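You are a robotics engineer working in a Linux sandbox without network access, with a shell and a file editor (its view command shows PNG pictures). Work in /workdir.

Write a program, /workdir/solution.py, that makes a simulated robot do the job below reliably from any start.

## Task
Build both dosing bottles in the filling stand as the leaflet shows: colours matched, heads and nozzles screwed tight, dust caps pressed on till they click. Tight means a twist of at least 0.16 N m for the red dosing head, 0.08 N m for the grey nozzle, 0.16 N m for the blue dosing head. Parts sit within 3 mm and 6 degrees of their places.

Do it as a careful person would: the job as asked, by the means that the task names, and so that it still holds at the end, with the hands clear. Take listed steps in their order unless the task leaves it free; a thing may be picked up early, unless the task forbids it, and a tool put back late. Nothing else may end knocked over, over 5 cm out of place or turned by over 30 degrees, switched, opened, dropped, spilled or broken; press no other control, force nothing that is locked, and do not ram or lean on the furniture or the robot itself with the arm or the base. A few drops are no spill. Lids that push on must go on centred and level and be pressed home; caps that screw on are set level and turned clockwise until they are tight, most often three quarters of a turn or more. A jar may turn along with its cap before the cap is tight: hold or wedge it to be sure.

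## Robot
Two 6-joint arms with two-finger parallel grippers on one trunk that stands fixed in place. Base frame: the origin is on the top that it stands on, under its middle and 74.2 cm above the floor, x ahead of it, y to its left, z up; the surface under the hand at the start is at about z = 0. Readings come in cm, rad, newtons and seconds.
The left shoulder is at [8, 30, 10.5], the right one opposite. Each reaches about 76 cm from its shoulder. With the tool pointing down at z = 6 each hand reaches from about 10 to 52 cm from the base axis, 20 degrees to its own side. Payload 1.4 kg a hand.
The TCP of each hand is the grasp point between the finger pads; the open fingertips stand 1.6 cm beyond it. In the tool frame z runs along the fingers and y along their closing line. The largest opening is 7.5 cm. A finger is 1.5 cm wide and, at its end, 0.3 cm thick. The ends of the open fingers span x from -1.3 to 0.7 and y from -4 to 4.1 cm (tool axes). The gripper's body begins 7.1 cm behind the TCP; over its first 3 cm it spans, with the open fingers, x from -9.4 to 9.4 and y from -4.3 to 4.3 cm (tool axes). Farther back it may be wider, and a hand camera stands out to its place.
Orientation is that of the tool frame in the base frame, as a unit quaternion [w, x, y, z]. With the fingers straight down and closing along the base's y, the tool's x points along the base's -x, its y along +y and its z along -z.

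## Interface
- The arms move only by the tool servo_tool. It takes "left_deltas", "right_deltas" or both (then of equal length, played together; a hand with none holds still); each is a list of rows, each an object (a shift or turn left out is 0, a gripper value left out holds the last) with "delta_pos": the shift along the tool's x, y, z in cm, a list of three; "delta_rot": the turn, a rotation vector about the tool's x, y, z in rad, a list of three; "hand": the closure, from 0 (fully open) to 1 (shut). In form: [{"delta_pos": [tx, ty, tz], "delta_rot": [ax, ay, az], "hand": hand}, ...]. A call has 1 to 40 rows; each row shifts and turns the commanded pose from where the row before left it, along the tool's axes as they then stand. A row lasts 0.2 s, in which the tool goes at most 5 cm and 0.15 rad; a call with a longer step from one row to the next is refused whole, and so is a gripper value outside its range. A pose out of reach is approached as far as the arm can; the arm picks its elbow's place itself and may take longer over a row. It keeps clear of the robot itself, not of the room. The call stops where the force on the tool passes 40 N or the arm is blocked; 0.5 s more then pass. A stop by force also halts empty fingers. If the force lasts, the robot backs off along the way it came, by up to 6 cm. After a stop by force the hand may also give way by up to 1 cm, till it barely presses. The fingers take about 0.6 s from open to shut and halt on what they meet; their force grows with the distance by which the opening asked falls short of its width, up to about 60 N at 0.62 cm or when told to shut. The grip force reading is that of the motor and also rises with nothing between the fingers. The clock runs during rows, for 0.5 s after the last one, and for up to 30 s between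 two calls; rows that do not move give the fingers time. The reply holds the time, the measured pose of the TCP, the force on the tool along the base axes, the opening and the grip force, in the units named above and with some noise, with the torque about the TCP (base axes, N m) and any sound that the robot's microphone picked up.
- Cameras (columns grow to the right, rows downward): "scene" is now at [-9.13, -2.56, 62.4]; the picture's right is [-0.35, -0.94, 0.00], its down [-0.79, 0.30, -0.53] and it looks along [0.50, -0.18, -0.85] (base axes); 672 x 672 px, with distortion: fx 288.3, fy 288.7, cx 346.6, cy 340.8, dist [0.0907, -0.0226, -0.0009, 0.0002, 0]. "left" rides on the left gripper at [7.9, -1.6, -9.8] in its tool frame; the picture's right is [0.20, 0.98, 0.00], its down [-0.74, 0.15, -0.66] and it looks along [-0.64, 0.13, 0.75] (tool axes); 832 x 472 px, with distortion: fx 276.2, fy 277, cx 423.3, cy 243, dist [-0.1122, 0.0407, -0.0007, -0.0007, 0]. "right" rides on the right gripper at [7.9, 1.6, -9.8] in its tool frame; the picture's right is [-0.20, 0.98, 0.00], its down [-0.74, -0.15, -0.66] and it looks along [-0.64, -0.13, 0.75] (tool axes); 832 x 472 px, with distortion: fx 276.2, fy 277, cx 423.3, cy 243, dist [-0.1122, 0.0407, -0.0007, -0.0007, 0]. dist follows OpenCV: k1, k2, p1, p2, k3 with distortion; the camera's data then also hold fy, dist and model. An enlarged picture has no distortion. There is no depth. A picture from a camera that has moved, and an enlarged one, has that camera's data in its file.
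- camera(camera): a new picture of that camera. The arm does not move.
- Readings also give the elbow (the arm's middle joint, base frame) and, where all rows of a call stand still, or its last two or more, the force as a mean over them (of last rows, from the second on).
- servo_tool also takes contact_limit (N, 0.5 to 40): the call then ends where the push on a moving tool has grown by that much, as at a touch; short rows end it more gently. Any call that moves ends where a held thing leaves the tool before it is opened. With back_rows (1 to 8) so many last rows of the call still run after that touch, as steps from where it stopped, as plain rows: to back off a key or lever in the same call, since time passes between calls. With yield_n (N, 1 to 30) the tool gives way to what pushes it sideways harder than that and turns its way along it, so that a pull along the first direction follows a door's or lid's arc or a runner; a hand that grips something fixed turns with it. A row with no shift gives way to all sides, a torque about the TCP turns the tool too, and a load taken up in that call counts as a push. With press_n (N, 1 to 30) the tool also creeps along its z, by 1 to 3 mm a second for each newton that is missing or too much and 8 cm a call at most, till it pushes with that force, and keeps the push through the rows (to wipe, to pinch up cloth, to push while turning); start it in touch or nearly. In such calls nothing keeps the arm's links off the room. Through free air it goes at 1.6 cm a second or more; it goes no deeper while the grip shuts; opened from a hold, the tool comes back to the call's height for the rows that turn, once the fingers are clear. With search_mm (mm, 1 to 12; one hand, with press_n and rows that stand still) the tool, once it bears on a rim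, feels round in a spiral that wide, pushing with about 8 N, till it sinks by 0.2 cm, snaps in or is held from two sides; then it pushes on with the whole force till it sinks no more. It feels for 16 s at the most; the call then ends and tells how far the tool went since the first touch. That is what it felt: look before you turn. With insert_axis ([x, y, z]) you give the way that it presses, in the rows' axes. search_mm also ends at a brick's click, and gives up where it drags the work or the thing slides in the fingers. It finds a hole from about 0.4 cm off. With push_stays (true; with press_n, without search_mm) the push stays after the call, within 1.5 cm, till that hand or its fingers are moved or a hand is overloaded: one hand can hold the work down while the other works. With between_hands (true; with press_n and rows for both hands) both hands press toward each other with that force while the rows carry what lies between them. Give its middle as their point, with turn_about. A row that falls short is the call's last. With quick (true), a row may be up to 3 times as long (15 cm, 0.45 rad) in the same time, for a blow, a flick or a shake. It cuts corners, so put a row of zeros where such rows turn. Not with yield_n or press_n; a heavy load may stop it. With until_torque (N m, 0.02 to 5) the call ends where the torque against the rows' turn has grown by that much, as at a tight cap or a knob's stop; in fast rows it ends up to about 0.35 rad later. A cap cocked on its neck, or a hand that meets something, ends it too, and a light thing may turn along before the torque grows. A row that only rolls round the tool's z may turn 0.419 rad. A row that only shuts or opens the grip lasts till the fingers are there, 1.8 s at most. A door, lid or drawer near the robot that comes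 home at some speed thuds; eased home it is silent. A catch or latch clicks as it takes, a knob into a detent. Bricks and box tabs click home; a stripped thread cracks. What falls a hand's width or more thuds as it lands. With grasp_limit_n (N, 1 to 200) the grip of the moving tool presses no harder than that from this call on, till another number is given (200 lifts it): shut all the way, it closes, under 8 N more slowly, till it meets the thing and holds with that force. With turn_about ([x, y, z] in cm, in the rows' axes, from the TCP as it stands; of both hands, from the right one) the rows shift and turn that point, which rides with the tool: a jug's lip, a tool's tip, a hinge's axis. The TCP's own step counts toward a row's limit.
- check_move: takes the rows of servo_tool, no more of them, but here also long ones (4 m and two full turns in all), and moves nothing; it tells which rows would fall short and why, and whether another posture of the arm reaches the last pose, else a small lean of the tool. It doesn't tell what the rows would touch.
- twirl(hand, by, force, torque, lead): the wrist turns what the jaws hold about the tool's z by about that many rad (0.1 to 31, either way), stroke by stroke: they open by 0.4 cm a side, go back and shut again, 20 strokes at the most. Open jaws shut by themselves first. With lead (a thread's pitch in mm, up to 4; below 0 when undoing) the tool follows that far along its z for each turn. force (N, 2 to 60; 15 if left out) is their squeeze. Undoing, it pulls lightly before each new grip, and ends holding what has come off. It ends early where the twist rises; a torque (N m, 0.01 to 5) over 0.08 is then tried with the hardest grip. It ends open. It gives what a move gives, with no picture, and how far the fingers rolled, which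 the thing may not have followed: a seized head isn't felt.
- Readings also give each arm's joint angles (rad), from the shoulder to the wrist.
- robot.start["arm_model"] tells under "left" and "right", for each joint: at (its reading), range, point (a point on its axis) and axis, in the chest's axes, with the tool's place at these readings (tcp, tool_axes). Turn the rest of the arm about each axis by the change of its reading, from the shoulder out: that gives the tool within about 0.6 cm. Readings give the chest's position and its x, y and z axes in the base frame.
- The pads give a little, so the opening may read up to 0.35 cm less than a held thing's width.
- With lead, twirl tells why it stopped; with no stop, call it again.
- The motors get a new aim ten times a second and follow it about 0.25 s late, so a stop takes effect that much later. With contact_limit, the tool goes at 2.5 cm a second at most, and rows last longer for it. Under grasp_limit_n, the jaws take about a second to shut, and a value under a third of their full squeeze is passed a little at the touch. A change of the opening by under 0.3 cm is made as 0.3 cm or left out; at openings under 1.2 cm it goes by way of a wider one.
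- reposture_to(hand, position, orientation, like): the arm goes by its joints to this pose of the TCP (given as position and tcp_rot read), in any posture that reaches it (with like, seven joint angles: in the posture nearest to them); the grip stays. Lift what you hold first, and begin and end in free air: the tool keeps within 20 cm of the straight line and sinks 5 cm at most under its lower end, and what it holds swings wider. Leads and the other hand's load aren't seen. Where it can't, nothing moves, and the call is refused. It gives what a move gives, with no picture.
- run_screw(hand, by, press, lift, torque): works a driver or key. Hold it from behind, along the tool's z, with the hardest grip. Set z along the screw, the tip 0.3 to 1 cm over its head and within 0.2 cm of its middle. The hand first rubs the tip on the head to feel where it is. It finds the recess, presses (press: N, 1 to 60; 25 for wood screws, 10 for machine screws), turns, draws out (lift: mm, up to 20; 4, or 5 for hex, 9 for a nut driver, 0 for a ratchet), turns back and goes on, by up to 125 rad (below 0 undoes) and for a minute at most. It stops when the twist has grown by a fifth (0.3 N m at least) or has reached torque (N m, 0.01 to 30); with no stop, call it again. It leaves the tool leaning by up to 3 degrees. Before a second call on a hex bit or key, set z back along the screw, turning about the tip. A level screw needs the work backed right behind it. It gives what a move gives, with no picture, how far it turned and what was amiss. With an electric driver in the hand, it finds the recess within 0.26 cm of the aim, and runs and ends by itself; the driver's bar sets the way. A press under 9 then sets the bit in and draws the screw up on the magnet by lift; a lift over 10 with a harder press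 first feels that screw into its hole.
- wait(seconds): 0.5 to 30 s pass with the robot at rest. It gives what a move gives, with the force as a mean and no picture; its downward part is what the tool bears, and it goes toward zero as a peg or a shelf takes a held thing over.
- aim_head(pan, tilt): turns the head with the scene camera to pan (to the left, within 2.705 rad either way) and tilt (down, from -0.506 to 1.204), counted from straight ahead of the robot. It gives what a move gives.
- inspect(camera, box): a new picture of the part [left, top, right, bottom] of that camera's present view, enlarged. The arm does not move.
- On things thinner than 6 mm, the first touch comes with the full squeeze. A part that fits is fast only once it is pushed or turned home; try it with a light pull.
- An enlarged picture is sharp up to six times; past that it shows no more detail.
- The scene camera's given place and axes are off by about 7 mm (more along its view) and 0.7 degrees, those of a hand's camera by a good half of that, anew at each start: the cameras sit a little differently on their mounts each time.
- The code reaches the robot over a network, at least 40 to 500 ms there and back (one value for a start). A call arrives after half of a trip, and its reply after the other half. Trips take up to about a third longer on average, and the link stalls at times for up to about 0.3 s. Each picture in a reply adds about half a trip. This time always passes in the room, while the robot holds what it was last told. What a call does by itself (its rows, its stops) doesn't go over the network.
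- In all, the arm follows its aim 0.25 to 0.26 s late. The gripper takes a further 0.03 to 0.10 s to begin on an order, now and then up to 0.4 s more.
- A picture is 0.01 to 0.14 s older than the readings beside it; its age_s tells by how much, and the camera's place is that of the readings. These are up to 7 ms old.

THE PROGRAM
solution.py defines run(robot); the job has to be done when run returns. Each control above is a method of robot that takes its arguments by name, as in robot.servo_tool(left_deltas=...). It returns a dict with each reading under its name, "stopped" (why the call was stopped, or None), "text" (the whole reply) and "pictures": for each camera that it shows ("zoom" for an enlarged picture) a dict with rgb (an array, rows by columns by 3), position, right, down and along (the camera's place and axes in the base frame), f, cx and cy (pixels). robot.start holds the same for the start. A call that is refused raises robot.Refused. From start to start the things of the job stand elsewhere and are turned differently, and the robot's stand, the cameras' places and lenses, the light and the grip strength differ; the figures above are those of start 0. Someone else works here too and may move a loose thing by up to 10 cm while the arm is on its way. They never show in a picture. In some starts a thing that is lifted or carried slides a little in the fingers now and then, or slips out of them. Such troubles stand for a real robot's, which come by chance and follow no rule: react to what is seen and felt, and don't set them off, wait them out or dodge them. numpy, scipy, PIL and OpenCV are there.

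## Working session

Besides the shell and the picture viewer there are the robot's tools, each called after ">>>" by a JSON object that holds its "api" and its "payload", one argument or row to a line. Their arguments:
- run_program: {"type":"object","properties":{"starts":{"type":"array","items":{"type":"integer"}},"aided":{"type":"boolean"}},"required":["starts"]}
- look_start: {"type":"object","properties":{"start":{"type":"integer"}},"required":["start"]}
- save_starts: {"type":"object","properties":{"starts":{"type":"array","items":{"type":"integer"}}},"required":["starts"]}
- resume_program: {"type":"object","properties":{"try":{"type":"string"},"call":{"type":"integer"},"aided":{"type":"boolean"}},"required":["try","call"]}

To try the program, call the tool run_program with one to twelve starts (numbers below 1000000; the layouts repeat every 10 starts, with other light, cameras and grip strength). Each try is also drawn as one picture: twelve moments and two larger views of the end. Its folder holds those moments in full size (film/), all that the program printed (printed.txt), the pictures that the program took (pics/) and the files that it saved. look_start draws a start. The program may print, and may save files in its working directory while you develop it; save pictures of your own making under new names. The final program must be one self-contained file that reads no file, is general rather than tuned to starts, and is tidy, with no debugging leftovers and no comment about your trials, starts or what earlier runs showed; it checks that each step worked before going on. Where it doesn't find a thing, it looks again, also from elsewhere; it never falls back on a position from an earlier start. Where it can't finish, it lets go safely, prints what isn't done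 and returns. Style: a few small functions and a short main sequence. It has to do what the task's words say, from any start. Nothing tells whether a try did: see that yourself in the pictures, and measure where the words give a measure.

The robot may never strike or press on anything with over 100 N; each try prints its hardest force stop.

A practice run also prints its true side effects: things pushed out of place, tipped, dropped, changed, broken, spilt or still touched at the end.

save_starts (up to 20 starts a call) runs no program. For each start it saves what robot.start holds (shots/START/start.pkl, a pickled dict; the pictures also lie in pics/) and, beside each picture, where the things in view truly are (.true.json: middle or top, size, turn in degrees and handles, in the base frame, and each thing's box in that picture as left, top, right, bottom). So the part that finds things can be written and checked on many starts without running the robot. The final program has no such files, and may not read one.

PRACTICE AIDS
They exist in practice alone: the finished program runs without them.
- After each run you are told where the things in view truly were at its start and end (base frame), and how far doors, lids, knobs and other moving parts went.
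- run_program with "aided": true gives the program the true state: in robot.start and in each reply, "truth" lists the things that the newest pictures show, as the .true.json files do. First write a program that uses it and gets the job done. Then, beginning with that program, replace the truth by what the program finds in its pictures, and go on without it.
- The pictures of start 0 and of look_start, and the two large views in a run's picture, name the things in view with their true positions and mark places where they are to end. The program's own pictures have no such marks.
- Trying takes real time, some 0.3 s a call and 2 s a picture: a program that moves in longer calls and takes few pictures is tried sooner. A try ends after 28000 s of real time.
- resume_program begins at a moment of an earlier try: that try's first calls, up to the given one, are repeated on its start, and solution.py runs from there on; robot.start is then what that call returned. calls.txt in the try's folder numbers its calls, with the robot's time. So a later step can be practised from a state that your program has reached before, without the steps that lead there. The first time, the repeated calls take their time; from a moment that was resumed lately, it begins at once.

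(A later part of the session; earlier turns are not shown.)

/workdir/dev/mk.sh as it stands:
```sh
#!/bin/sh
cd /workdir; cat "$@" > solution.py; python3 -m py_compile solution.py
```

```bash
cd /workdir && grep -h "look_at_stack held" runs/037_start*/log.txt | grep -v "head d\|guide d" | awk '{print}' | cut -c1-170 | awk 'NR%1==0' | sort -k8 -n | awk '{z=$0} NR<=3{print} {a[NR]=$0} END{for(i=NR-3;i<=NR;i++)print a[i]}'; grep -l "fit bottle 0... \[[-0-9. ]* -\?0\.3[0-9]*\] .*nothing" runs/037_start*/log.txt; grep -h -B8 -A6 "fit bottle 0... \[[-0-9. ]* -\?0\.31\] .*nothing" runs/037_start*/log.txt | cut -c1-200 | head -40
```

```text
 152  250.3    look_at_stack held [ 0.585 -0.012  4.349  0.006  0.174 -0.004] foot-axis [-0.   -0.07  3.2 ] | bottle d[-0.05 -0.  ] z3.2 t0 y-118.0
 149  247.8    look_at_stack held [ 0.578 -0.001  4.353  0.005  0.174 -0.004] foot-axis [ 0.12 -0.21  4.43] | bottle d[ 0.04 -0.21] z4.4 t1 y-118.0
 163  252.6    look_at_stack held [ 0.569 -0.014  4.421  0.005  0.176 -0.004] foot-axis [-0.02 -0.18  2.98] | bottle d[-0.06 -0.1 ] z3.0 t1 y-118.0
 146  278.8    look_at_stack held [ 0.518 -0.014  4.661  0.006  0.171  0.   ] foot-axis [-0.07  0.03  3.15] | bottle d[-0.05  0.08] z3.1 t1 y-155.0
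 143  275.7    look_at_stack held [ 0.518 -0.008  4.667  0.005  0.172  0.   ] foot-axis [-0.17 -0.12  3.81] | bottle d[-0.15 -0.13] z3.8 t1 y-157.0
 181  314.6    look_at_stack held [ 0.649  0.02   4.759 -0.004  0.175 -0.002] foot-axis [-0.22 -0.1   3.23] | bottle d[-0.29 -0.04] z3.2 t1 y-62.0
 178  311.9    look_at_stack held [ 0.653  0.011  4.763 -0.002  0.176 -0.002] foot-axis [-0.08  0.33  4.01] | bottle d[-0.1   0.36] z4.0 t1 y-62.0
runs/037_start110/log.txt
 132  225.5 fit bottle 0.83 [-0.05  0.04  0.  ] [ 0.2 -0.1] | fingers 0.55 cam [-0.016 -0.013  0.029  0.002 -0.     0.   ]
 132  225.5    sight None [18.2  17.9   0.41] tcp [18.24 17.4   5.41] F [ 0.  -0.9  0.5] Mz -0.01 open 6.31 | bottle d[0.15 0.06] z0.4 t0 y-91.0
 133  227.3    glide  miss [ 0.17 -0.02  0.14] tcp [18.32 17.62  5.12] F [ 0.3 -0.3  0.4] Mz 0.02 open 6.31
 141  235.3    settle miss [0.02 0.08 0.12]
 142  237.3    grip tcp [18.18 17.71  5.1 ] F [-0.3  0.4  0.2] Mz 0.03 open 3.86
 143  239.5    glide  miss [-0.05 -0.18 -0.12] tcp [18.12 17.52  7.48] F [-1.1 -3.7 -1.9] Mz -0.01 open 3.86 foot 2.78
 143  239.5 >> insert red bottle
 146  246.9    glide  miss [ 0.04 -0.14  0.09] tcp [ 22.48 -11.61   8.89] F [-1.1 -0.3 -0.2] Mz -0.04 open 3.86 foot 4.19
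 149  247.8 fit bottle 0.79 [ 0.01 -0.02  0.31] [ 0.2 -0.7] | nothing 0.00 [-0. -0. -0.] [-0. -0.] | stand 0.77 | nothing 0.00 [-0. -0. -0.] [-0. -0.] | fingers 0.96 cam [-0.068 -0.063  0.014  0.001 -
 149  247.8 fit bottle 0.78 [ 0.01 -0.02  0.32] [ 0.2 -0.8] | nothing 0.00 [-0. -0. -0.] [-0. -0.] | stand 0.76 | nothing 0.00 [-0. -0. -0.] [-0. -0.] | fingers 0.96 cam [-0.069 -0.064  0.013  0.    -
 149  247.8    look_at_stack held [ 0.578 -0.001  4.353  0.005  0.174 -0.004] foot-axis [ 0.12 -0.21  4.43] | bottle d[ 0.04 -0.21] z4.4 t1 y-118.0
 150  250.3    glide  miss [-0.02 -0.03 -0.05] tcp [ 22.41 -11.49   7.54] F [ 0.4 -0.1 -1.1] Mz 0.03 open 3.86 foot 3.15
 152  250.3 fit bottle 0.79 [-0.01 -0.01  0.  ] [-0.1  0. ] | nothing 0.00 [0. 0. 0.] [0. 0.] | stand 0.87 | nothing 0.00 [0. 0. 0.] [0. 0.] | fingers 0.97 cam [-0.031 -0.023 -0.011 -0.001 -0.002 -0.0
 152  250.3 fit bottle 0.78 [-0.01 -0.01  0.  ] [-0.1  0. ] | nothing 0.00 [0. 0. 0.] [0. 0.] | stand 0.87 | nothing 0.00 [0. 0. 0.] [0. 0.] | fingers 0.97 cam [-0.031 -0.023 -0.011 -0.001 -0.002 -0.0
 152  250.3    look_at_stack held [ 0.585 -0.012  4.349  0.006  0.174 -0.004] foot-axis [-0.   -0.07  3.2 ] | bottle d[-0.05 -0.  ] z3.2 t0 y-118.0
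```

```bash
cd /workdir && time OMP_NUM_THREADS=1 python3 tmp/gba.py bottle guide pin holder head collar nozzle -- runs/037_start110 runs/037_start113 runs/037_start116 runs/037_start119 runs/037_start122 2>&1 | grep -v "^('runs" | cut -c1-600
```

```text
419 records
match 0.783 step 0.058
match 0.697 step 0.021
match 0.700 step 0.010
match 0.625 step 0.009
match 0.619 step 0.008
match 0.618 step 0.008
bottle [ (0, -0, 0, None), (1.85, -0, 0, None), (2.006, 0.21, 1, None), (2.006, 4.78, 1, "own"), (2.006, 6.08, 1, "brown"), (1.889, 6.63, 0, "brown"), (1.683, 7.1, 0, "brown"), (1.172, 7.67, 0, "brown"), (1.172, 8.13, 0, None), (1.235, 8.18, 0, "brown"), (1.235, 8.68, 0, None), (1.163, 9.18, 1, None), (0.946, 9.18, 1, None), (0.946, 7, 0, None), (0, 7, 0, None) ]
    r1 -0.00? r2 +0.00 r5 +0.00 r6 -0.00 r7 +0.00 r9 +0.01 r11 +0.00 r12 +0.01 z0 -0.00? z2 -0.01 z3 -0.02 z4 -0.02 z5 -0.06 z6 +0.01 z7 -0.00 z8 +0.00? z9 -0.00? z10 -0.04 z11 +0.00 z13 +0.00?
guide [ (0.26, 0.04, 0, None), (0.861, 0.04, 1, "green"), (0.861, 0.93, 0, None), (1.215, 0.93, 1, None), (1.215, 1.23, 1, "green"), (0.692, 1.23, 1, "green"), (0.692, 2.09, 1, None), (0.65, 2.15, 1, "green"), (0.427, 2.15, 1, None), (0.276, 1.98, 1, None) ]
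    r0 -0.00? r1 +0.02 r3 +0.00 r5 +0.00 r7 +0.00 r8 +0.00 r9 +0.00 z0 +0.01 z2 -0.04 z4 -0.04 z6 -0.04 z7 -0.04 z9 -0.05
pin [ (0, -0.01, 0, None), (0.18, -0.01, 0, None), (0.245, 0.09, 1, None), (0.245, 2.5, 0, None), (0.595, 2.5, 1, "steel"), (0.595, 3.41, 1, "steel"), (0.495, 3.52, 1, "steel"), (0.247, 3.52, 1, "steel"), (0.247, 4.92, 1, None), (0.116, 5.13, 1, None), (0, 5.13, 0, None) ]
    r1 +0.05? r2 +0.00 r4 +0.00 r6 +0.00 r7 +0.00 r9 +0.00 z0 -0.01? z2 -0.08 z3 -0.08 z5 -0.08 z6 -0.09 z8 -0.08 z9 -0.07
holder [ (0.32, -0.09, 0, None), (0.9, -0.09, 1, None), (0.9, 1.47, 1, None), (0.353, 1.47, 1, None) ]
    r0 +0.00? r1 +0.01 r3 +0.00 z0 -0.09 z2 -0.07
head [ (1.3, 0, 0, None), (1.588, 0, 0, None), (1.778, 0.2, 1, "own"), (1.778, 1.81, 1, None), (1.636, 2.02, 0, "white"), (1.399, 2.02, 0, None), (1.399, 2.89, 1, None), (1.248, 2.89, 0, "white"), (1.248, 3.89, 1, "white"), (0.744, 3.89, 0, "white"), (0.744, 5.26, 1, None), (0.648, 5.39, 1, None), (0.332, 5.39, 1, None), (0.332, 3.7, 0, None), (1.3, 1.6, 0, None) ]
    r0 +0.00? r1 -0.01? r2 -0.00 r4 -0.00? r5 -0.00 r7 -0.00 r9 -0.00 r11 -0.00 r12 -0.00 r14 +0.00? z0 +0.00? z2 -0.00 z3 +0.00 z4 -0.01? z6 +0.01 z8 +0.00 z10 -0.01 z11 -0.00 z13 +0.00? z14 +0.00?
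collar [ (1.442, 0.02, 1, None), (1.98, 0.02, 1, "black"), (1.98, 0.76, 1, None), (1.912, 0.82, 0, "black"), (1.49, 0.82, 0, None), (1.42, 0.74, 1, "black") ]
    r0 +0.00 r1 -0.00 r3 -0.01? r4 -0.00? r5 -0.00 z0 +0.02 z2 -0.00 z3 -0.00? z5 -0.01
nozzle [ (0.75, -0, 0, None), (1.08, -0, 0, None), (1.123, 0.06, 1, "grey"), (1.123, 1.09, 1, None), (1.076, 1.28, 1, "grey"), (0.501, 2.26, 0, None), (0.394, 2.53, 1, None), (0.135, 2.53, 1, None), (0.135, 1.3, 0, None), (0.75, 1.3, 0, None) ]
    r0 +0.00? r1 +0.01 r2 -0.01 r4 +0.00 r5 +0.00 r6 +0.00 r7 -0.00 r9 +0.00? z0 -0.00? z2 -0.02 z3 +0.02 z4 -0.02 z5 -0.01 z6 -0.03 z8 +0.00?
('bottle', 'held') 10 [ 0.74   0.01   0.002  0.031  0.001 -0.003 -0.     0.026 -0.009  0.011] rest sd [0.017 0.029 0.019]
('bottle', 'loose') 20 [ 0.712  0.024  0.006  0.022 -0.001 -0.003  0.     0.01  -0.     0.049] rest sd [0.007 0.    0.029]
('bottle', 'seated') 20 [ 0.805  0.022 -0.032  0.003 -0.002 -0.002 -0.     0.014 -0.023  0.006] rest sd [0.016 0.027 0.022]
('cap', 'held') 10 [ 0.942 -0.    -0.008  0.002 -0.002  0.007  0.     0.02  -0.004  0.01 ] rest sd [0.021 0.025 0.016]
('cap', 'loose') 20 [ 0.621  0.037 -0.009 -0.007 -0.    -0.001  0.    -0.003 -0.    -0.015] rest sd [0.003 0.    0.017]
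('cap', 'seated') 20 [ 0.701  0.005  0.095 -0.009 -0.002 -0.001  0.     0.012 -0.006  0.009] rest sd [0.024 0.035 0.02 ]
('collar', 'held') 10 [ 0.649  0.002  0.003  0.005 -0.003 -0.002 -0.     0.033  0.001  0.001] rest sd [0.022 0.026 0.014]
('collar', 'loose') 20 [ 0.456  0.036 -0.024  0.004 -0.     0.     0.     0.003 -0.     0.009] rest sd [0.009 0.    0.028]
('collar', 'seated') 20 [ 0.493  0.006  0.043 -0.001 -0.001 -0.001  0.     0.006  0.009  0.009] rest sd [0.021 0.028 0.021]
('guide', 'held') 19 [ 0.615  0.044 -0.013 -0.04  -0.003  0.023  0.    -0.001 -0.008  0.029] rest sd [0.025 0.028 0.022]
('guide', 'loose') 20 [ 0.413  0.054 -0.038  0.    -0.    -0.001  0.     0.    -0.     0.001] rest sd [0.002 0.    0.012]
('guide', 'seated') 20 [ 0.487 -0.002 -0.023 -0.003 -0.001  0.001 -0.    -0.007 -0.013  0.029] rest sd [0.029 0.022 0.024]
('head', 'held') 10 [ 0.782  0.005 -0.01  -0.014 -0.     0.01   0.    -0.004 -0.003 -0.013] rest sd [0.016 0.018 0.023]
('head', 'loose') 20 [ 0.539  0.073 -0.005 -0.003 -0.001  0.001 -0.    -0.001 -0.    -0.006] rest sd [0.002 0.    0.012]
('head', 'seated') 20 [ 0.61   0.019  0.011 -0.003  0.001  0.002  0.    -0.003 -0.01  -0.018] rest sd [0.023 0.035 0.033]
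('nozzle', 'held') 10 [ 0.512  0.025 -0.007  0.002  0.002  0.014 -0.     0.007  0.009  0.008] rest sd [0.02  0.018 0.024]
('nozzle', 'loose') 20 [ 0.458  0.044 -0.028 -0.01  -0.    -0.    -0.    -0.004 -0.    -0.022] rest sd [0.001 0.    0.008]
('nozzle', 'seated') 20 [ 0.453 -0.003 -0.009  0.006  0.002  0.001 -0.     0.     0.003  0.001] rest sd [0.026 0.025 0.024]
('pin', 'held') 10 [ 0.863  0.061 -0.005  0.004 -0.     0.002  0.     0.028  0.     0.009] rest sd [0.02  0.013 0.023]
('pin', 'loose') 20 [ 0.509  0.071 -0.016  0.006 -0.    -0.001  0.     0.003 -0.     0.013] rest sd [0.002 0.    0.012]
('pin', 'seated') 20 [ 0.728  0.005 -0.023 -0.003  0.001  0.001 -0.    -0.002 -0.005  0.01 ] rest sd [0.014 0.023 0.027]
('stand', 'seated') 60 [ 0.708  0.    -0.    -0.    -0.    -0.    -0.    -0.028  0.018 -0.04 ] rest sd [0.047 0.033 0.025]
real	3m57.286s
user	7m19.004s
sys	0m26.913s
```

```bash
cd /workdir && wc -l src/*.py && cat src/mk.sh && cat src/p1_geometry.py src/p2_shapes.py
```

```text
  107 src/debug.py
   35 src/off.py
  115 src/p1_geometry.py
  165 src/p2_shapes.py
  217 src/p3_vision.py
  275 src/p4_arm.py
  178 src/p5_bench.py
  238 src/p6_job.py
   29 src/t1.py
    9 src/t2.py
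 1368 total
#!/bin/sh
# mk.sh task.py [extra...]  -> solution.py
cd /workdir/src; cat p1_geometry.py p2_shapes.py p3_vision.py p4_arm.py "$@" > ../solution.py; python3 -m py_compile ../solution.py
"""Builds both dosing bottles in the filling stand.

Things are found by fitting their outlines to the edges in the hand cameras' pictures. The same fits
calibrate the arms, whose readings are some degrees off. Lengths are in cm, angles in rad, forces in N;
a pose is a 4 x 4 matrix.
"""
from collections import namedtuple
from contextlib import suppress
from functools import lru_cache
from itertools import product

import cv2
import numpy as np
from numpy.linalg import inv, norm
from scipy.linalg import block_diag
from scipy.spatial.transform import Rotation


class Trouble(Exception):
    """A step did not work out."""


# ---------------------------------------------------------------- geometry

X, Y, Z = np.eye(3)


def shift(offset):
    pose = np.eye(4)
    pose[:3, 3] = offset
    return pose


def turn(vector):
    pose = np.eye(4)
    pose[:3, :3] = cv2.Rodrigues(np.array(vector, float))[0]
    return pose


def twist(six):
    """The pose made of a shift and a rotation vector."""
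    return shift(six[:3]) @ turn(six[3:])


def untwist(pose):
    return np.r_[pose[:3, 3], Rotation.from_matrix(pose[:3, :3]).as_rotvec()]


def apply(pose, points):
    return points @ pose[:3, :3].T + pose[:3, 3]


def unit(vectors):
    return vectors / (norm(vectors, axis=-1, keepdims=True) + 1e-12)


def aligning(a, b):
    """The shortest turn that takes direction a to direction b."""
    return turn(unit(np.cross(a, b)) * np.arctan2(norm(np.cross(a, b)), a @ b))


def line(start, end, step):
    """Poses on the straight way from start to end, about `step` apart."""
    way, swing = end[:3, 3] - start[:3, 3], untwist(inv(start) @ end)[3:]
    count = int(max(norm(way) / step, norm(swing) / 0.1)) + 1
    return [shift(way * k / count) @ start @ turn(swing * k / count) for k in range(1, count + 1)]


def jacobian(pose_of, values):
    """How a pose shifts and turns, along the outer axes, with each of the values that it depends on."""
    here = pose_of(values)
    columns = []
    for step in 1e-5 * np.eye(len(values)):
        there = pose_of(values + step)
        spin = there[:3, :3] @ here[:3, :3].T
        columns.append(np.r_[there[:3, 3] - here[:3, 3], spin[2, 1], spin[0, 2], spin[1, 0]])
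    return np.array(columns).T / 1e-5


# ---------------------------------------------------------------- kinematics of one arm

SHOULDER = np.array([2.0, 0, 10.5])
UPPER_ARM = np.array([0, 0, 26.405])
FOREARM = np.array([24.5, 0, 6.005])
WRIST = 7.41
TCP = np.array([4.39, 0, 16.63])
LOW = np.array([-2.583, -1.536, 0.035, -1.536, -1.536, -2.059])
HIGH = np.array([2.583, 2.059, 3.054, 1.536, 1.536, 2.059])
DOWN = turn(np.pi * Y)


def forward(q):
    """The tool's pose over the arm's foot at joint angles q."""
    pose = turn(q[0] * Z) @ shift(SHOULDER) @ turn(q[1] * Y) @ shift(UPPER_ARM)
    pose = pose @ turn((q[2] - np.pi / 2) * Y) @ shift(FOREARM) @ turn((q[3] - np.pi / 2) * Y)
    return pose @ shift(-WRIST * Z) @ turn(-q[4] * X) @ turn(-q[5] * Z) @ DOWN @ shift(TCP)


def inverse(pose):
    """The joint angles for a pose over the arm's foot; not numbers where it is too far."""
    centre = pose @ shift(-TCP)
    swing = np.arctan2(centre[1, 3], centre[0, 3])
    centre = turn(-swing * Z) @ centre
    pitch, tip = np.arctan2(-centre[0, 2], -centre[2, 2]), -np.arcsin(centre[1, 2])
    reach = centre[:3, 3] + WRIST * np.array([np.sin(pitch), 0, np.cos(pitch)]) - SHOULDER
    a, b, c = norm(UPPER_ARM), norm(FOREARM), norm(reach)
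    if c >= a + b:
        return np.full(6, np.nan)
    shoulder = np.arctan2(reach[0], reach[2]) - np.arccos((a * a + c * c - b * b) / (2 * a * c))
    elbow = np.pi - np.arccos((a * a + b * b - c * c) / (2 * a * b)) + np.arctan2(FOREARM[2], FOREARM[0])
    rest = inv(turn(pitch * Y) @ turn(-tip * X)) @ centre @ DOWN
    roll = -np.arctan2(rest[1, 0], rest[0, 0])
    return np.array([swing, shoulder, elbow, pitch - shoulder - elbow + np.pi, tip, roll])


# ---------------------------------------------------------------- shapes
# A shape gives the edges that it may show to an eye (points and directions), spots of known colour,
# and how deep a point lies inside it.

# Cross-sections: radius, height, 1 at a visible rim, and the colour from there to the next row.
SECTIONS = {
    "nothing": [(0, 0, 0, None)],
    "bottle": [(0, 0, 0, None), (1.85, 0, 0, None), (2.004, 0.22, 1, None), (2.004, 4.8, 1, "own"),
               (2.004, 6.1, 1, "brown"), (1.886, 6.69, 0, "brown"), (1.685, 7.09, 0, "brown"),
               (1.167, 7.67, 0, "brown"), (1.167, 8.13, 0, None), (1.225, 8.18, 0, "brown"), (1.225, 8.72, 0, None),
               (1.159, 9.18, 1, None), (0.932, 9.18, 1, None), (0.932, 7, 0, None), (0, 7, 0, None)],
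    "guide": [(0.26, 0.03, 0, None), (0.839, 0.03, 1, "green"), (0.839, 0.97, 0, None), (1.215, 0.97, 1, None),
              (1.215, 1.27, 1, "green"), (0.692, 1.27, 1, "green"), (0.692, 2.13, 1, None),
              (0.647, 2.19, 1, "green"), (0.424, 2.19, 1, None), (0.275, 2.03, 1, None)],
    "pin": [(0, 0, 0, None), (0.13, 0, 0, None), (0.244, 0.17, 1, None), (0.244, 2.58, 0, None),
            (0.594, 2.58, 1, "steel"), (0.594, 3.49, 1, "steel"), (0.495, 3.61, 1, "steel"),
            (0.245, 3.61, 1, "steel"), (0.245, 5.0, 1, None), (0.116, 5.2, 1, None), (0, 5.2, 0, None)],
    "holder": [(0.32, 0, 0, None), (0.893, 0, 1, None), (0.893, 1.54, 1, None), (0.352, 1.54, 1, None)],
    "head": [(1.3, 0, 0, None), (1.6, 0, 0, None), (1.78, 0.2, 1, "own"), (1.78, 1.81, 1, None),
             (1.64, 2.03, 0, "white"), (1.4, 2.03, 0, None), (1.4, 2.88, 1, None), (1.25, 2.88, 0, "white"),
             (1.25, 3.89, 1, "white"), (0.745, 3.89, 0, "white"), (0.745, 5.27, 1, None), (0.65, 5.39, 1, None),
             (0.335, 5.39, 1, None), (0.335, 3.7, 0, None), (1.3, 1.6, 0, None)],
    "collar": [(1.44, 0, 1, None), (1.98, 0, 1, "black"), (1.98, 0.76, 1, None), (1.92, 0.82, 0, "black"),
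               (1.49, 0.82, 0, None), (1.42, 0.75, 1, "black")],
    "nozzle": [(0.75, 0, 0, None), (1.07, 0, 0, None), (1.129, 0.08, 1, "grey"), (1.129, 1.07, 1, None),
               (1.072, 1.3, 1, "grey"), (0.498, 2.27, 0, None), (0.394, 2.56, 1, None), (0.138, 2.56, 1, None),
               (0.138, 1.3, 0, None), (0.75, 1.3, 0, None)],
    "cap": [(1.4, 0, 0, None), (1.595, 0, 1, "own"), (1.595, 3.99, 1, None), (1.397, 4.19, 1, "own"),
            (0, 4.19, 0, None), (0, 4.05, 0, None), (1.4, 3.9, 0, None)],
}


def circle(radius, height, gap):
    angles = np.linspace(0, 2 * np.pi, int(2 * np.pi * radius / gap) + 8, endpoint=False)
    outward = np.c_[np.cos(angles), np.sin(angles), 0 * angles]
    return np.c_[radius * outward + height * Z, np.cross(Z, outward)]


def girth(pose, radius, *heights):
    """Points round a pose's axis at some heights."""
    return apply(pose, np.vstack([circle(radius, height, 2)[:, :3] for height in heights]))


def stroke(start, end, gap):
    start, end = np.array(start, float), np.array(end, float)
    count = max(int(norm(end - start) / gap), 1)
    points = start + (end - start) * (np.arange(count)[:, None] + 0.5) / count
    return np.c_[points, np.tile(unit(end - start), (count, 1))]


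class Lathe:
    """Round pieces on one axis, each given by its kind and the height of its foot."""
    CELL = 0.02

    def __init__(self, colour, *pieces):
        self.colour, self.pieces, self.sides = colour, pieces, []
        grid = np.zeros((1000, 150), np.uint8)
        for kind, foot in pieces:
            rows = [(r, z + foot, rim, colour if paint == "own" else paint) for r, z, rim, paint in SECTIONS[kind]]
            self.sides += [row + after[:2] for row, after in zip(rows, rows[1:] + rows[:1])]
            corners = (np.array([row[:2] for row in rows]) + [0, 1]) / self.CELL
            cv2.fillPoly(grid, [np.round(corners).astype(np.int32)], 1)
        inside, outside = (cv2.distanceTransform(g, cv2.DIST_L2, 3) for g in (grid, 1 - grid))
        self.field = (inside - outside - grid) * self.CELL
        self.radius, self.height = np.max([side[:2] for side in self.sides], axis=0)

    def edges(self, eye, gap=0.1):
        found = [np.zeros((0, 6))] + [circle(r, z, gap) for r, z, rim, *_ in self.sides if rim]
        for r, z, _, _, r2, z2 in self.sides:
            graze = (r + (r2 - r) / (z2 - z) * (eye[2] - z)) / norm(eye[:2]) if z2 > z and r else 1
            if abs(graze) < 1:
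                for angle in np.arctan2(eye[1], eye[0]) + np.arccos(graze) * np.array([1, -1]):
                    outward = np.cos(angle) * X + np.sin(angle) * Y
                    found.append(stroke(r * outward + z * Z, r2 * outward + z2 * Z, gap))
        return np.vstack(found)

    def spots(self, eye):
        around = circle(1, 0, 2)[:, :3]
        return [((r + r2) / 2 * outward + (z + z2) / 2 * Z, paint)
                for (r, z, _, paint, r2, z2), outward in product(self.sides, around)
                if paint and unit((z2 - z) * outward + (r - r2) * Z) @ unit(eye) > 0.4]

    def depth(self, points):
        row = np.clip((points[..., 2] + 1) / self.CELL + 0.5, 0, 999).astype(int)
        column = np.minimum(np.hypot(points[..., 0], points[..., 1]) / self.CELL + 0.5, 149).astype(int)
        return self.field[row, column]


lathe = lru_cache(None)(Lathe)


class Stand:
    """The filling stand: a block with two round pockets and a colour mark before each."""
    LENGTH, WIDTH, TOP, FLOOR, BORE = 9.91, 3.55, 2.8, 0.8, 2.09
    POCKETS = {"red": -5.57, "blue": 5.57}
    MARK, MARK_ROWS, MARK_HEIGHTS = 1.8, (-2.45, -3.36), (0.69, 2.2)

    def edges(self, eye, gap=0.1):
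        x, y, z, gap = self.LENGTH, self.WIDTH, self.TOP, 2 * gap
        found = [stroke((0.8 - x, s * y, z), (x - 0.8, s * y, z), gap) for s in (1, -1)]
        found += [stroke((s * x, 0.8 - y, z), (s * x, y - 0.8, z), gap) for s in (1, -1)]
        for middle in self.POCKETS.values():
            found += [circle(self.BORE, h, gap) + [middle, 0, 0, 0, 0, 0] for h in (z, self.FLOOR)]
            ends = middle - self.MARK, middle + self.MARK
            for rows in ([(row, z) for row in self.MARK_ROWS], [(-y, h) for h in self.MARK_HEIGHTS]):
                found += [stroke((ends[0], *row), (ends[1], *row), gap) for row in rows]
                found += [stroke((end, *rows[0]), (end, *rows[1]), gap) for end in ends]
        return np.vstack(found)

    def spots(self, _eye):
        return [(np.array([middle + x, np.mean(self.MARK_ROWS), self.TOP]), colour)
                for colour, middle in self.POCKETS.items() for x in (0, -1.2, 1.2)]

    def depth(self, points):
        x, y, z = np.moveaxis(points, -1, 0)
        pocket = np.maximum(np.hypot(abs(x) - self.POCKETS["blue"], y) - self.BORE, self.FLOOR - z)
        return np.minimum.reduce([self.LENGTH - abs(x), self.WIDTH - abs(y), self.TOP - z, pocket])


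class Fingers:
    """Both fingers in the tool's frame; y counts from a pad's face outward."""
    OUTER = np.array([(0.5, 0.28, 1.5), (0.49, 0.755, -1.2), (0.55, 2.41, -5.3)])
    BACK = np.array([(0.45, 0, 1.56), (-0.62, 0, 1.55), (-1.89, 0, 0.13), (-2.9, 0, -1.46)])

    def __init__(self, opening):
        self.half = opening / 2

    def edges(self, eye, gap=0.1):
        outer = np.vstack([self.OUTER[:2], self.OUTER[1:].mean(axis=0)])
        ridges = [(ridge + self.half * Y) * [1, side, 1] for ridge in (outer, self.BACK) for side in (1, -1)]
        return np.vstack([stroke(a, b, gap)[1:-1] for ridge in ridges for a, b in zip(ridge, ridge[1:])])

    def depth(self, points):
        x, y, z = np.moveaxis(points, -1, 0)
        y = abs(y) - self.half
        back = np.interp(z, self.BACK[:0:-1, 2], self.BACK[:0:-1, 0]) + np.minimum(z + 1.46, 0)
        thickness = np.interp(z, self.OUTER[::-1, 2], self.OUTER[::-1, 1])
        taper = np.clip((x - back) / (0.5 - back + 1e-6), 0, 1) ** 0.5
        finger = np.minimum.reduce([y, thickness * taper - y, 0.5 - x, x - back, 1.56 - z])
        return np.maximum(finger, np.minimum(-7 - z, 1.2 - x))


class Thing:
    """A shape with its pose (in the hand's frame when held) and how far that may be off, along its own axes."""

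    def __init__(self, shape, pose, spread=(0,) * 6, held=False, pivot=0):
        self.shape, self.pose, self.spread, self.held, self.pivot = shape, pose, spread, held, pivot

    @property
    def place(self):
        return self.pose[:3, 3]


RAY = np.r_[np.arange(0.04, 1, 0.04), np.arange(1, 16, 0.12)]


def in_sight(shape, points, eye, others=()):
    """Which points the eye sees past their shape and other shapes, given with the pose into their frames."""
    rays = points[:, None] + unit(eye - points)[:, None] * RAY[:, None]
    clear = shape.depth(rays).max(axis=1, initial=-1) < 0.02
    for other, into in others:
        clear[clear] = other.depth(apply(into, rays[clear])).max(axis=1, initial=-1) < -0.07
    return clear
```

```bash
cd /workdir && cat src/p3_vision.py
```

```text
# ---------------------------------------------------------------- pictures

# Colours as the logarithms of red over green, blue over green, and brightness: their means and spreads.
COLOURS = {
    "red": ((1.2, -0.15, 4.1), (0.4, 0.25, 0.7)), "blue": ((-0.33, 0.57, 4.4), (0.25, 0.25, 0.7)),
    "green": ((-0.48, -0.42, 4.5), (0.2, 0.17, 0.7)), "brown": ((0.35, -0.18, 4.0), (0.25, 0.2, 0.6)),
    "white": ((0.04, -0.06, 5.2), (0.15, 0.15, 0.4)), "grey": ((0.04, -0.05, 4.2), (0.15, 0.18, 0.4)),
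    "black": ((0.04, -0.04, 3.7), (0.15, 0.18, 0.45)), "steel": ((0.07, -0.1, 4.75), (0.2, 0.25, 0.6)),
}


class Picture:
    """A camera picture with the lookups that finding and fitting need."""

    def __init__(self, data):
        self.focal = np.array([data["f"], data.get("fy", data["f"])])
        self.centre = np.array([data["cx"], data["cy"]])
        self.lens = data.get("dist", np.zeros(5))
        self.image = cv2.GaussianBlur(data["rgb"].astype(np.float32), (0, 0), 0.8)
        self.size = np.array(self.image.shape[1::-1])
        red, green, blue = np.moveaxis(np.log(self.image + 10), -1, 0)
        self.tones = np.dstack([red - green, blue - green, (red + green + blue) / 3])
        soft = cv2.GaussianBlur(np.log(self.image + 25), (0, 0), 1.0)
        gx, gy = cv2.Sobel(soft, -1, 1, 0) / 8, cv2.Sobel(soft, -1, 0, 1) / 8
        xx, xy, yy = (gx * gx).sum(2), (gx * gy).sum(2), (gy * gy).sum(2)
        strength = np.sqrt(xx + yy) + 1e-6
        self.grain = np.dstack([xx - yy, 2 * xy]) / (strength * (strength + 0.025))[..., None]

    def project(self, points):
        flat = np.clip(points[..., :2] / np.maximum(points[..., 2:], 0.1), -3, 3)
        k1, k2, p1, p2, k3 = self.lens
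        square = (flat ** 2).sum(-1, keepdims=True)
        skew = np.array([p2, p1])
        scale = 1 + square * (k1 + square * (k2 + square * k3)) + 2 * (flat @ skew)[..., None]
        return self.centre + self.focal * (flat * scale + square * skew)

    def outline(self, points, directions):
        """Pixels of edge points, and the directions across the edge there."""
        pixels = self.project(points)
        along = unit(self.project(points + 0.01 * directions) - pixels)
        return pixels, along[..., ::-1] * [-1, 1]

    def shows(self, pixels):
        return ((pixels > 4) & (pixels < self.size - 5)).all(-1)

    def lookup(self, layer, pixels):
        spot = np.clip(pixels + 0.5, 0, self.size - 1).astype(int)
        return layer[spot[..., 1], spot[..., 0]]

    def edge_score(self, pixels, across):
        """From -1 to 1: how well the picture's edges at these pixels run the expected way."""
        wanted = np.stack([across[..., 0] ** 2 - across[..., 1] ** 2, 2 * across.prod(-1)], -1)
        return (self.lookup(self.grain, pixels) * wanted).sum(-1) * self.shows(pixels)

    def colour_score(self, pixels, colours):
        mean, spread = np.moveaxis([COLOURS[colour] for colour in colours], 1, 0)
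        return np.exp(-0.5 * (((self.lookup(self.tones, pixels) - mean) / spread) ** 2).sum(-1)) * self.shows(pixels)

    def nearest_edges(self, pixels, across, window):
        """How far across each pixel the likeliest edge lies, and how clear it is."""
        steps = np.arange(-window - 2, window + 3)
        cuts = 0
        for aside in (-2, 0, 2):
            at = (pixels + aside * across[:, ::-1] * [1, -1])[:, None] + steps[:, None] * across[:, None]
            cuts = cuts + cv2.remap(self.image, at.astype(np.float32), None, cv2.INTER_LINEAR) / 3
        slope = norm(cuts[:, 2:] - cuts[:, :-2], axis=2) / 2
        inner, rows = slope[:, 1:-1], np.arange(len(pixels))
        contrast = inner / (cuts[:, 2:-2].mean(2) + 25) * ((inner >= slope[:, :-2]) & (inner >= slope[:, 2:]))
        best = (contrast / (contrast + 0.04) * np.exp(-1.4 * (steps[2:-2] / window) ** 2)).argmax(1)
        before, peak, after = (slope[rows, best + k] for k in range(3))
        offset = best - window + np.clip(0.5 * (before - after) / (before - 2 * peak + after - 1e-9), -0.5, 0.5)
        return offset, np.clip((contrast[rows, best] - 0.008) / (contrast[rows, best] + 0.02), 0, 1)


def pattern_scores(picture, camera, shape, lie, cells, steepness):
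    """How well a shape, turned by `lie` relative to the line of sight, would match at each of the cells."""
    eye = lie[:3, :3].T @ (30 * (np.cos(steepness) * X + np.sin(steepness) * Z))
    edges = shape.edges(eye, 0.25)
    edges = edges[in_sight(shape, edges[:, :3], eye)]
    edges = edges[np.linspace(0, len(edges) - 1, 60).astype(int)]
    spots, colours = map(np.array, zip(*shape.spots(eye)))
    seen = in_sight(shape, spots, eye)
    spots, colours = spots[seen], colours[seen]
    toward = unit((camera[:3, 3] - cells) * [1, 1, 0])
    axes = camera[:3, :3].T @ np.stack([toward, np.cross(Z, toward), 0 * toward + Z], -1) @ lie[:3, :3]
    origins = (apply(inv(camera), cells + lie[2, 3] * Z))[:, None]
    hits = picture.colour_score(picture.project(origins + spots @ axes.mT), colours)
    scores = np.min([hits[:, colours == colour].mean(1) for colour in set(colours)], axis=0)
    likely = scores > 0.25
    outline = picture.outline(origins[likely] + edges[:, :3] @ axes[likely].mT, edges[:, 3:] @ axes[likely].mT)
    scores[likely] = np.sqrt(scores[likely]) * picture.edge_score(*outline).mean(1)
    return scores * likely


ANY_YAW = [turn(angle * Z) for angle in np.arange(0, 2 * np.pi, 0.09)]


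def search(picture, camera, shape, centre, reach, lies=(np.eye(4),), step=0.2):
    """The likeliest poses of a shape that rests within reach of a centre, with their scores, best first."""
    offsets = np.mgrid[-reach:reach:step, -reach:reach:step, 0:1].reshape(3, -1).T
    cells = centre + offsets[norm(offsets, axis=1) < reach]
    sight = unit(camera[:3, 3] - cells)
    usable = picture.shows(picture.project(apply(inv(camera), cells))) & (sight[:, 2] > 0.5)
    cells, sight = cells[usable], sight[usable]
    bands = np.minimum(np.round(np.arcsin(sight[:, 2]) / 0.28), 4) * 0.28
    scores = np.zeros((len(lies), len(cells)))
    for (k, lie), band in product(enumerate(lies), np.unique(bands)):
        scores[k, bands == band] = pattern_scores(picture, camera, shape, lie, cells[bands == band], band)
    found = []
    while len(found) < 3 and scores.max(initial=0) > 0.1:
        k, at = np.unravel_index(scores.argmax(), scores.shape)
        facing = turn(np.arctan2(sight[at, 1], sight[at, 0]) * Z)
        found.append((scores[k, at], shift(cells[at]) @ facing @ lies[k]))
        scores[:, norm(cells - cells[at], axis=1) < 3] = 0
    return found


class Fit:
    """Finds the arm's errors and the things' poses that best explain pictures from one standpoint."""

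    def __init__(self, arm, things, wide, zoom=None):
        self.arm, self.things = arm, things
        self.start = np.r_[arm.error, np.zeros(6 * len(things))]
        self.doubt = block_diag(arm.doubt, *[np.diag(np.square(t.spread) + 1e-8) for t in things])
        self.state, self.left = self.start, self.doubt
        self.slopes = [jacobian(lambda state: self.in_camera(k, state), self.state) for k in range(len(things))]
        self.trace()
        for k, slack in product(range(len(things)), (2, 0.7)):
            self.slide(wide, k, slack)
        self.trace()
        for window in (5, 4, 3, 2):
            self.refine([(wide, window)])
        if zoom:
            self.left = inv(0.97 * inv(self.doubt) + 0.03 * inv(self.left))
            for k in range(len(things)):
                self.slide(zoom, k, 1)
            for window in (7, 5, 4, 3, 3):
                self.refine([(wide, 2), (zoom, window)])

    def change(self, k, state=None):
        return (self.state if state is None else state)[len(self.arm.error):][6 * k:6 * k + 6]

    def pose(self, k, state):
        thing = self.things[k]
        return thing.pose @ shift(thing.pivot * Z) @ twist(self.change(k, state)) @ shift(-thing.pivot * Z)

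    def in_camera(self, k, state):
        if self.things[k].held:
            return inv(self.arm.mount @ twist(state[MOUNT])) @ shift(state[FINGERS]) @ self.pose(k, state)
        return inv(self.arm.camera(state)) @ self.pose(k, state)

    def trace(self):
        """Works out which edges of each thing the camera can see."""
        poses = [self.in_camera(k, self.state) for k in range(len(self.things))]
        self.edges = []
        for thing, pose in zip(self.things, poses):
            others = [(t.shape, inv(p) @ pose) for t, p in zip(self.things, poses) if t is not thing]
            edges = thing.shape.edges(inv(pose)[:3, 3])
            self.edges.append(edges[in_sight(thing.shape, edges[:, :3], inv(pose)[:3, 3], others)])

    def outline(self, picture, k):
        """A thing's edge pixels, the directions across them, their motion with the state, and their scale."""
        pose = self.in_camera(k, self.state)
        points = apply(pose, self.edges[k][:, :3])
        pixels, across = picture.outline(points, self.edges[k][:, 3:] @ pose[:3, :3].T)
        shown = picture.shows(pixels)
        points, pixels = points[shown], pixels[shown]
        per_cm = np.stack([picture.project(points + 1e-3 * axis) - pixels for axis in (X, Y, Z)], -1) / 1e-3
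        motion = np.concatenate([per_cm, np.cross((points - pose[:3, 3])[:, None], per_cm)], -1) @ self.slopes[k]
        return pixels, across[shown], motion, picture.focal[0] / norm(pose[:3, 3])

    def slide(self, picture, k, slack):
        """Tries a thing's outline all over the four main ways in which it is in doubt, and keeps the best."""
        pixels, across, motion, _ = self.outline(picture, k)
        if len(pixels) < 20:
            return
        pixels, across, motion = (values[::len(pixels) // 90 + 1] for values in (pixels, across, motion))
        root = np.linalg.cholesky(self.left)
        _, sizes, modes = np.linalg.svd(np.vstack(motion @ root), full_matrices=False)
        sizes, modes = sizes[:4] / np.sqrt(len(pixels)), root @ modes[:4].T
        steps = max(1.8, (np.maximum(sizes, 1).prod() / 200) ** 0.25) / sizes
        tries = np.stack(np.meshgrid(*[np.arange(-(3.5 // s), 3.5 // s + 1) * s for s in steps]), -1).reshape(-1, 4)
        tries = tries[norm(tries, axis=1) < 3.5]
        scores = np.concatenate([picture.edge_score(pixels + np.tensordot(some, motion @ modes, (1, 2)), across).mean(1)
                                 for some in np.array_split(tries, len(tries) // 4000 + 1)])
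        self.state = self.state + modes @ tries[np.argmax(scores - 0.008 * (tries ** 2).sum(1))]
        self.left = self.left - modes * (1 - np.minimum(slack * steps, 1) ** 2) @ modes.T

    def refine(self, views):
        """Pulls all outlines onto the nearest edges, and notes which share of each outline lies on one."""
        rows, self.matches = [], np.zeros(len(self.things))
        for (picture, window), k in product(views, range(len(self.things))):
            pixels, across, motion, scale = self.outline(picture, k)
            if len(pixels) >= 20:
                offsets, clarity = picture.nearest_edges(pixels, across, window)
                noise = np.hypot(0.4, 0.012 * scale)
                self.matches[k] = np.mean((abs(offsets) < 1.5 * noise) * np.minimum(3 * clarity, 1))
                weights = clarity ** 2 / noise ** 2 * min(1, 60 / len(pixels))
                rows.append(np.c_[offsets, weights, 0 * offsets + window / 4, (across[..., None] * motion).sum(1)])
        if not rows:
            return
        rows, prior, step = np.vstack(rows), inv(self.doubt), 0 * self.state
        (offsets, weights, tolerance), slopes = rows.T[:3], rows[:, 3:]
        for _ in range(4):
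            weighted = slopes.T * weights / (1 + ((offsets - slopes @ step) / tolerance) ** 2)
            self.left = inv(prior + weighted @ slopes)
            step = self.left @ (weighted @ offsets + prior @ (self.start - self.state))
        self.state = self.state + step

    def accept(self):
        """Takes the result over into the arm's calibration and the things."""
        count = len(self.arm.error)
        self.arm.error, self.arm.doubt = self.state[:count], self.left[:count, :count]
        for thing, pose in [(thing, self.pose(k, self.state)) for k, thing in enumerate(self.things)]:
            thing.pose = pose
```

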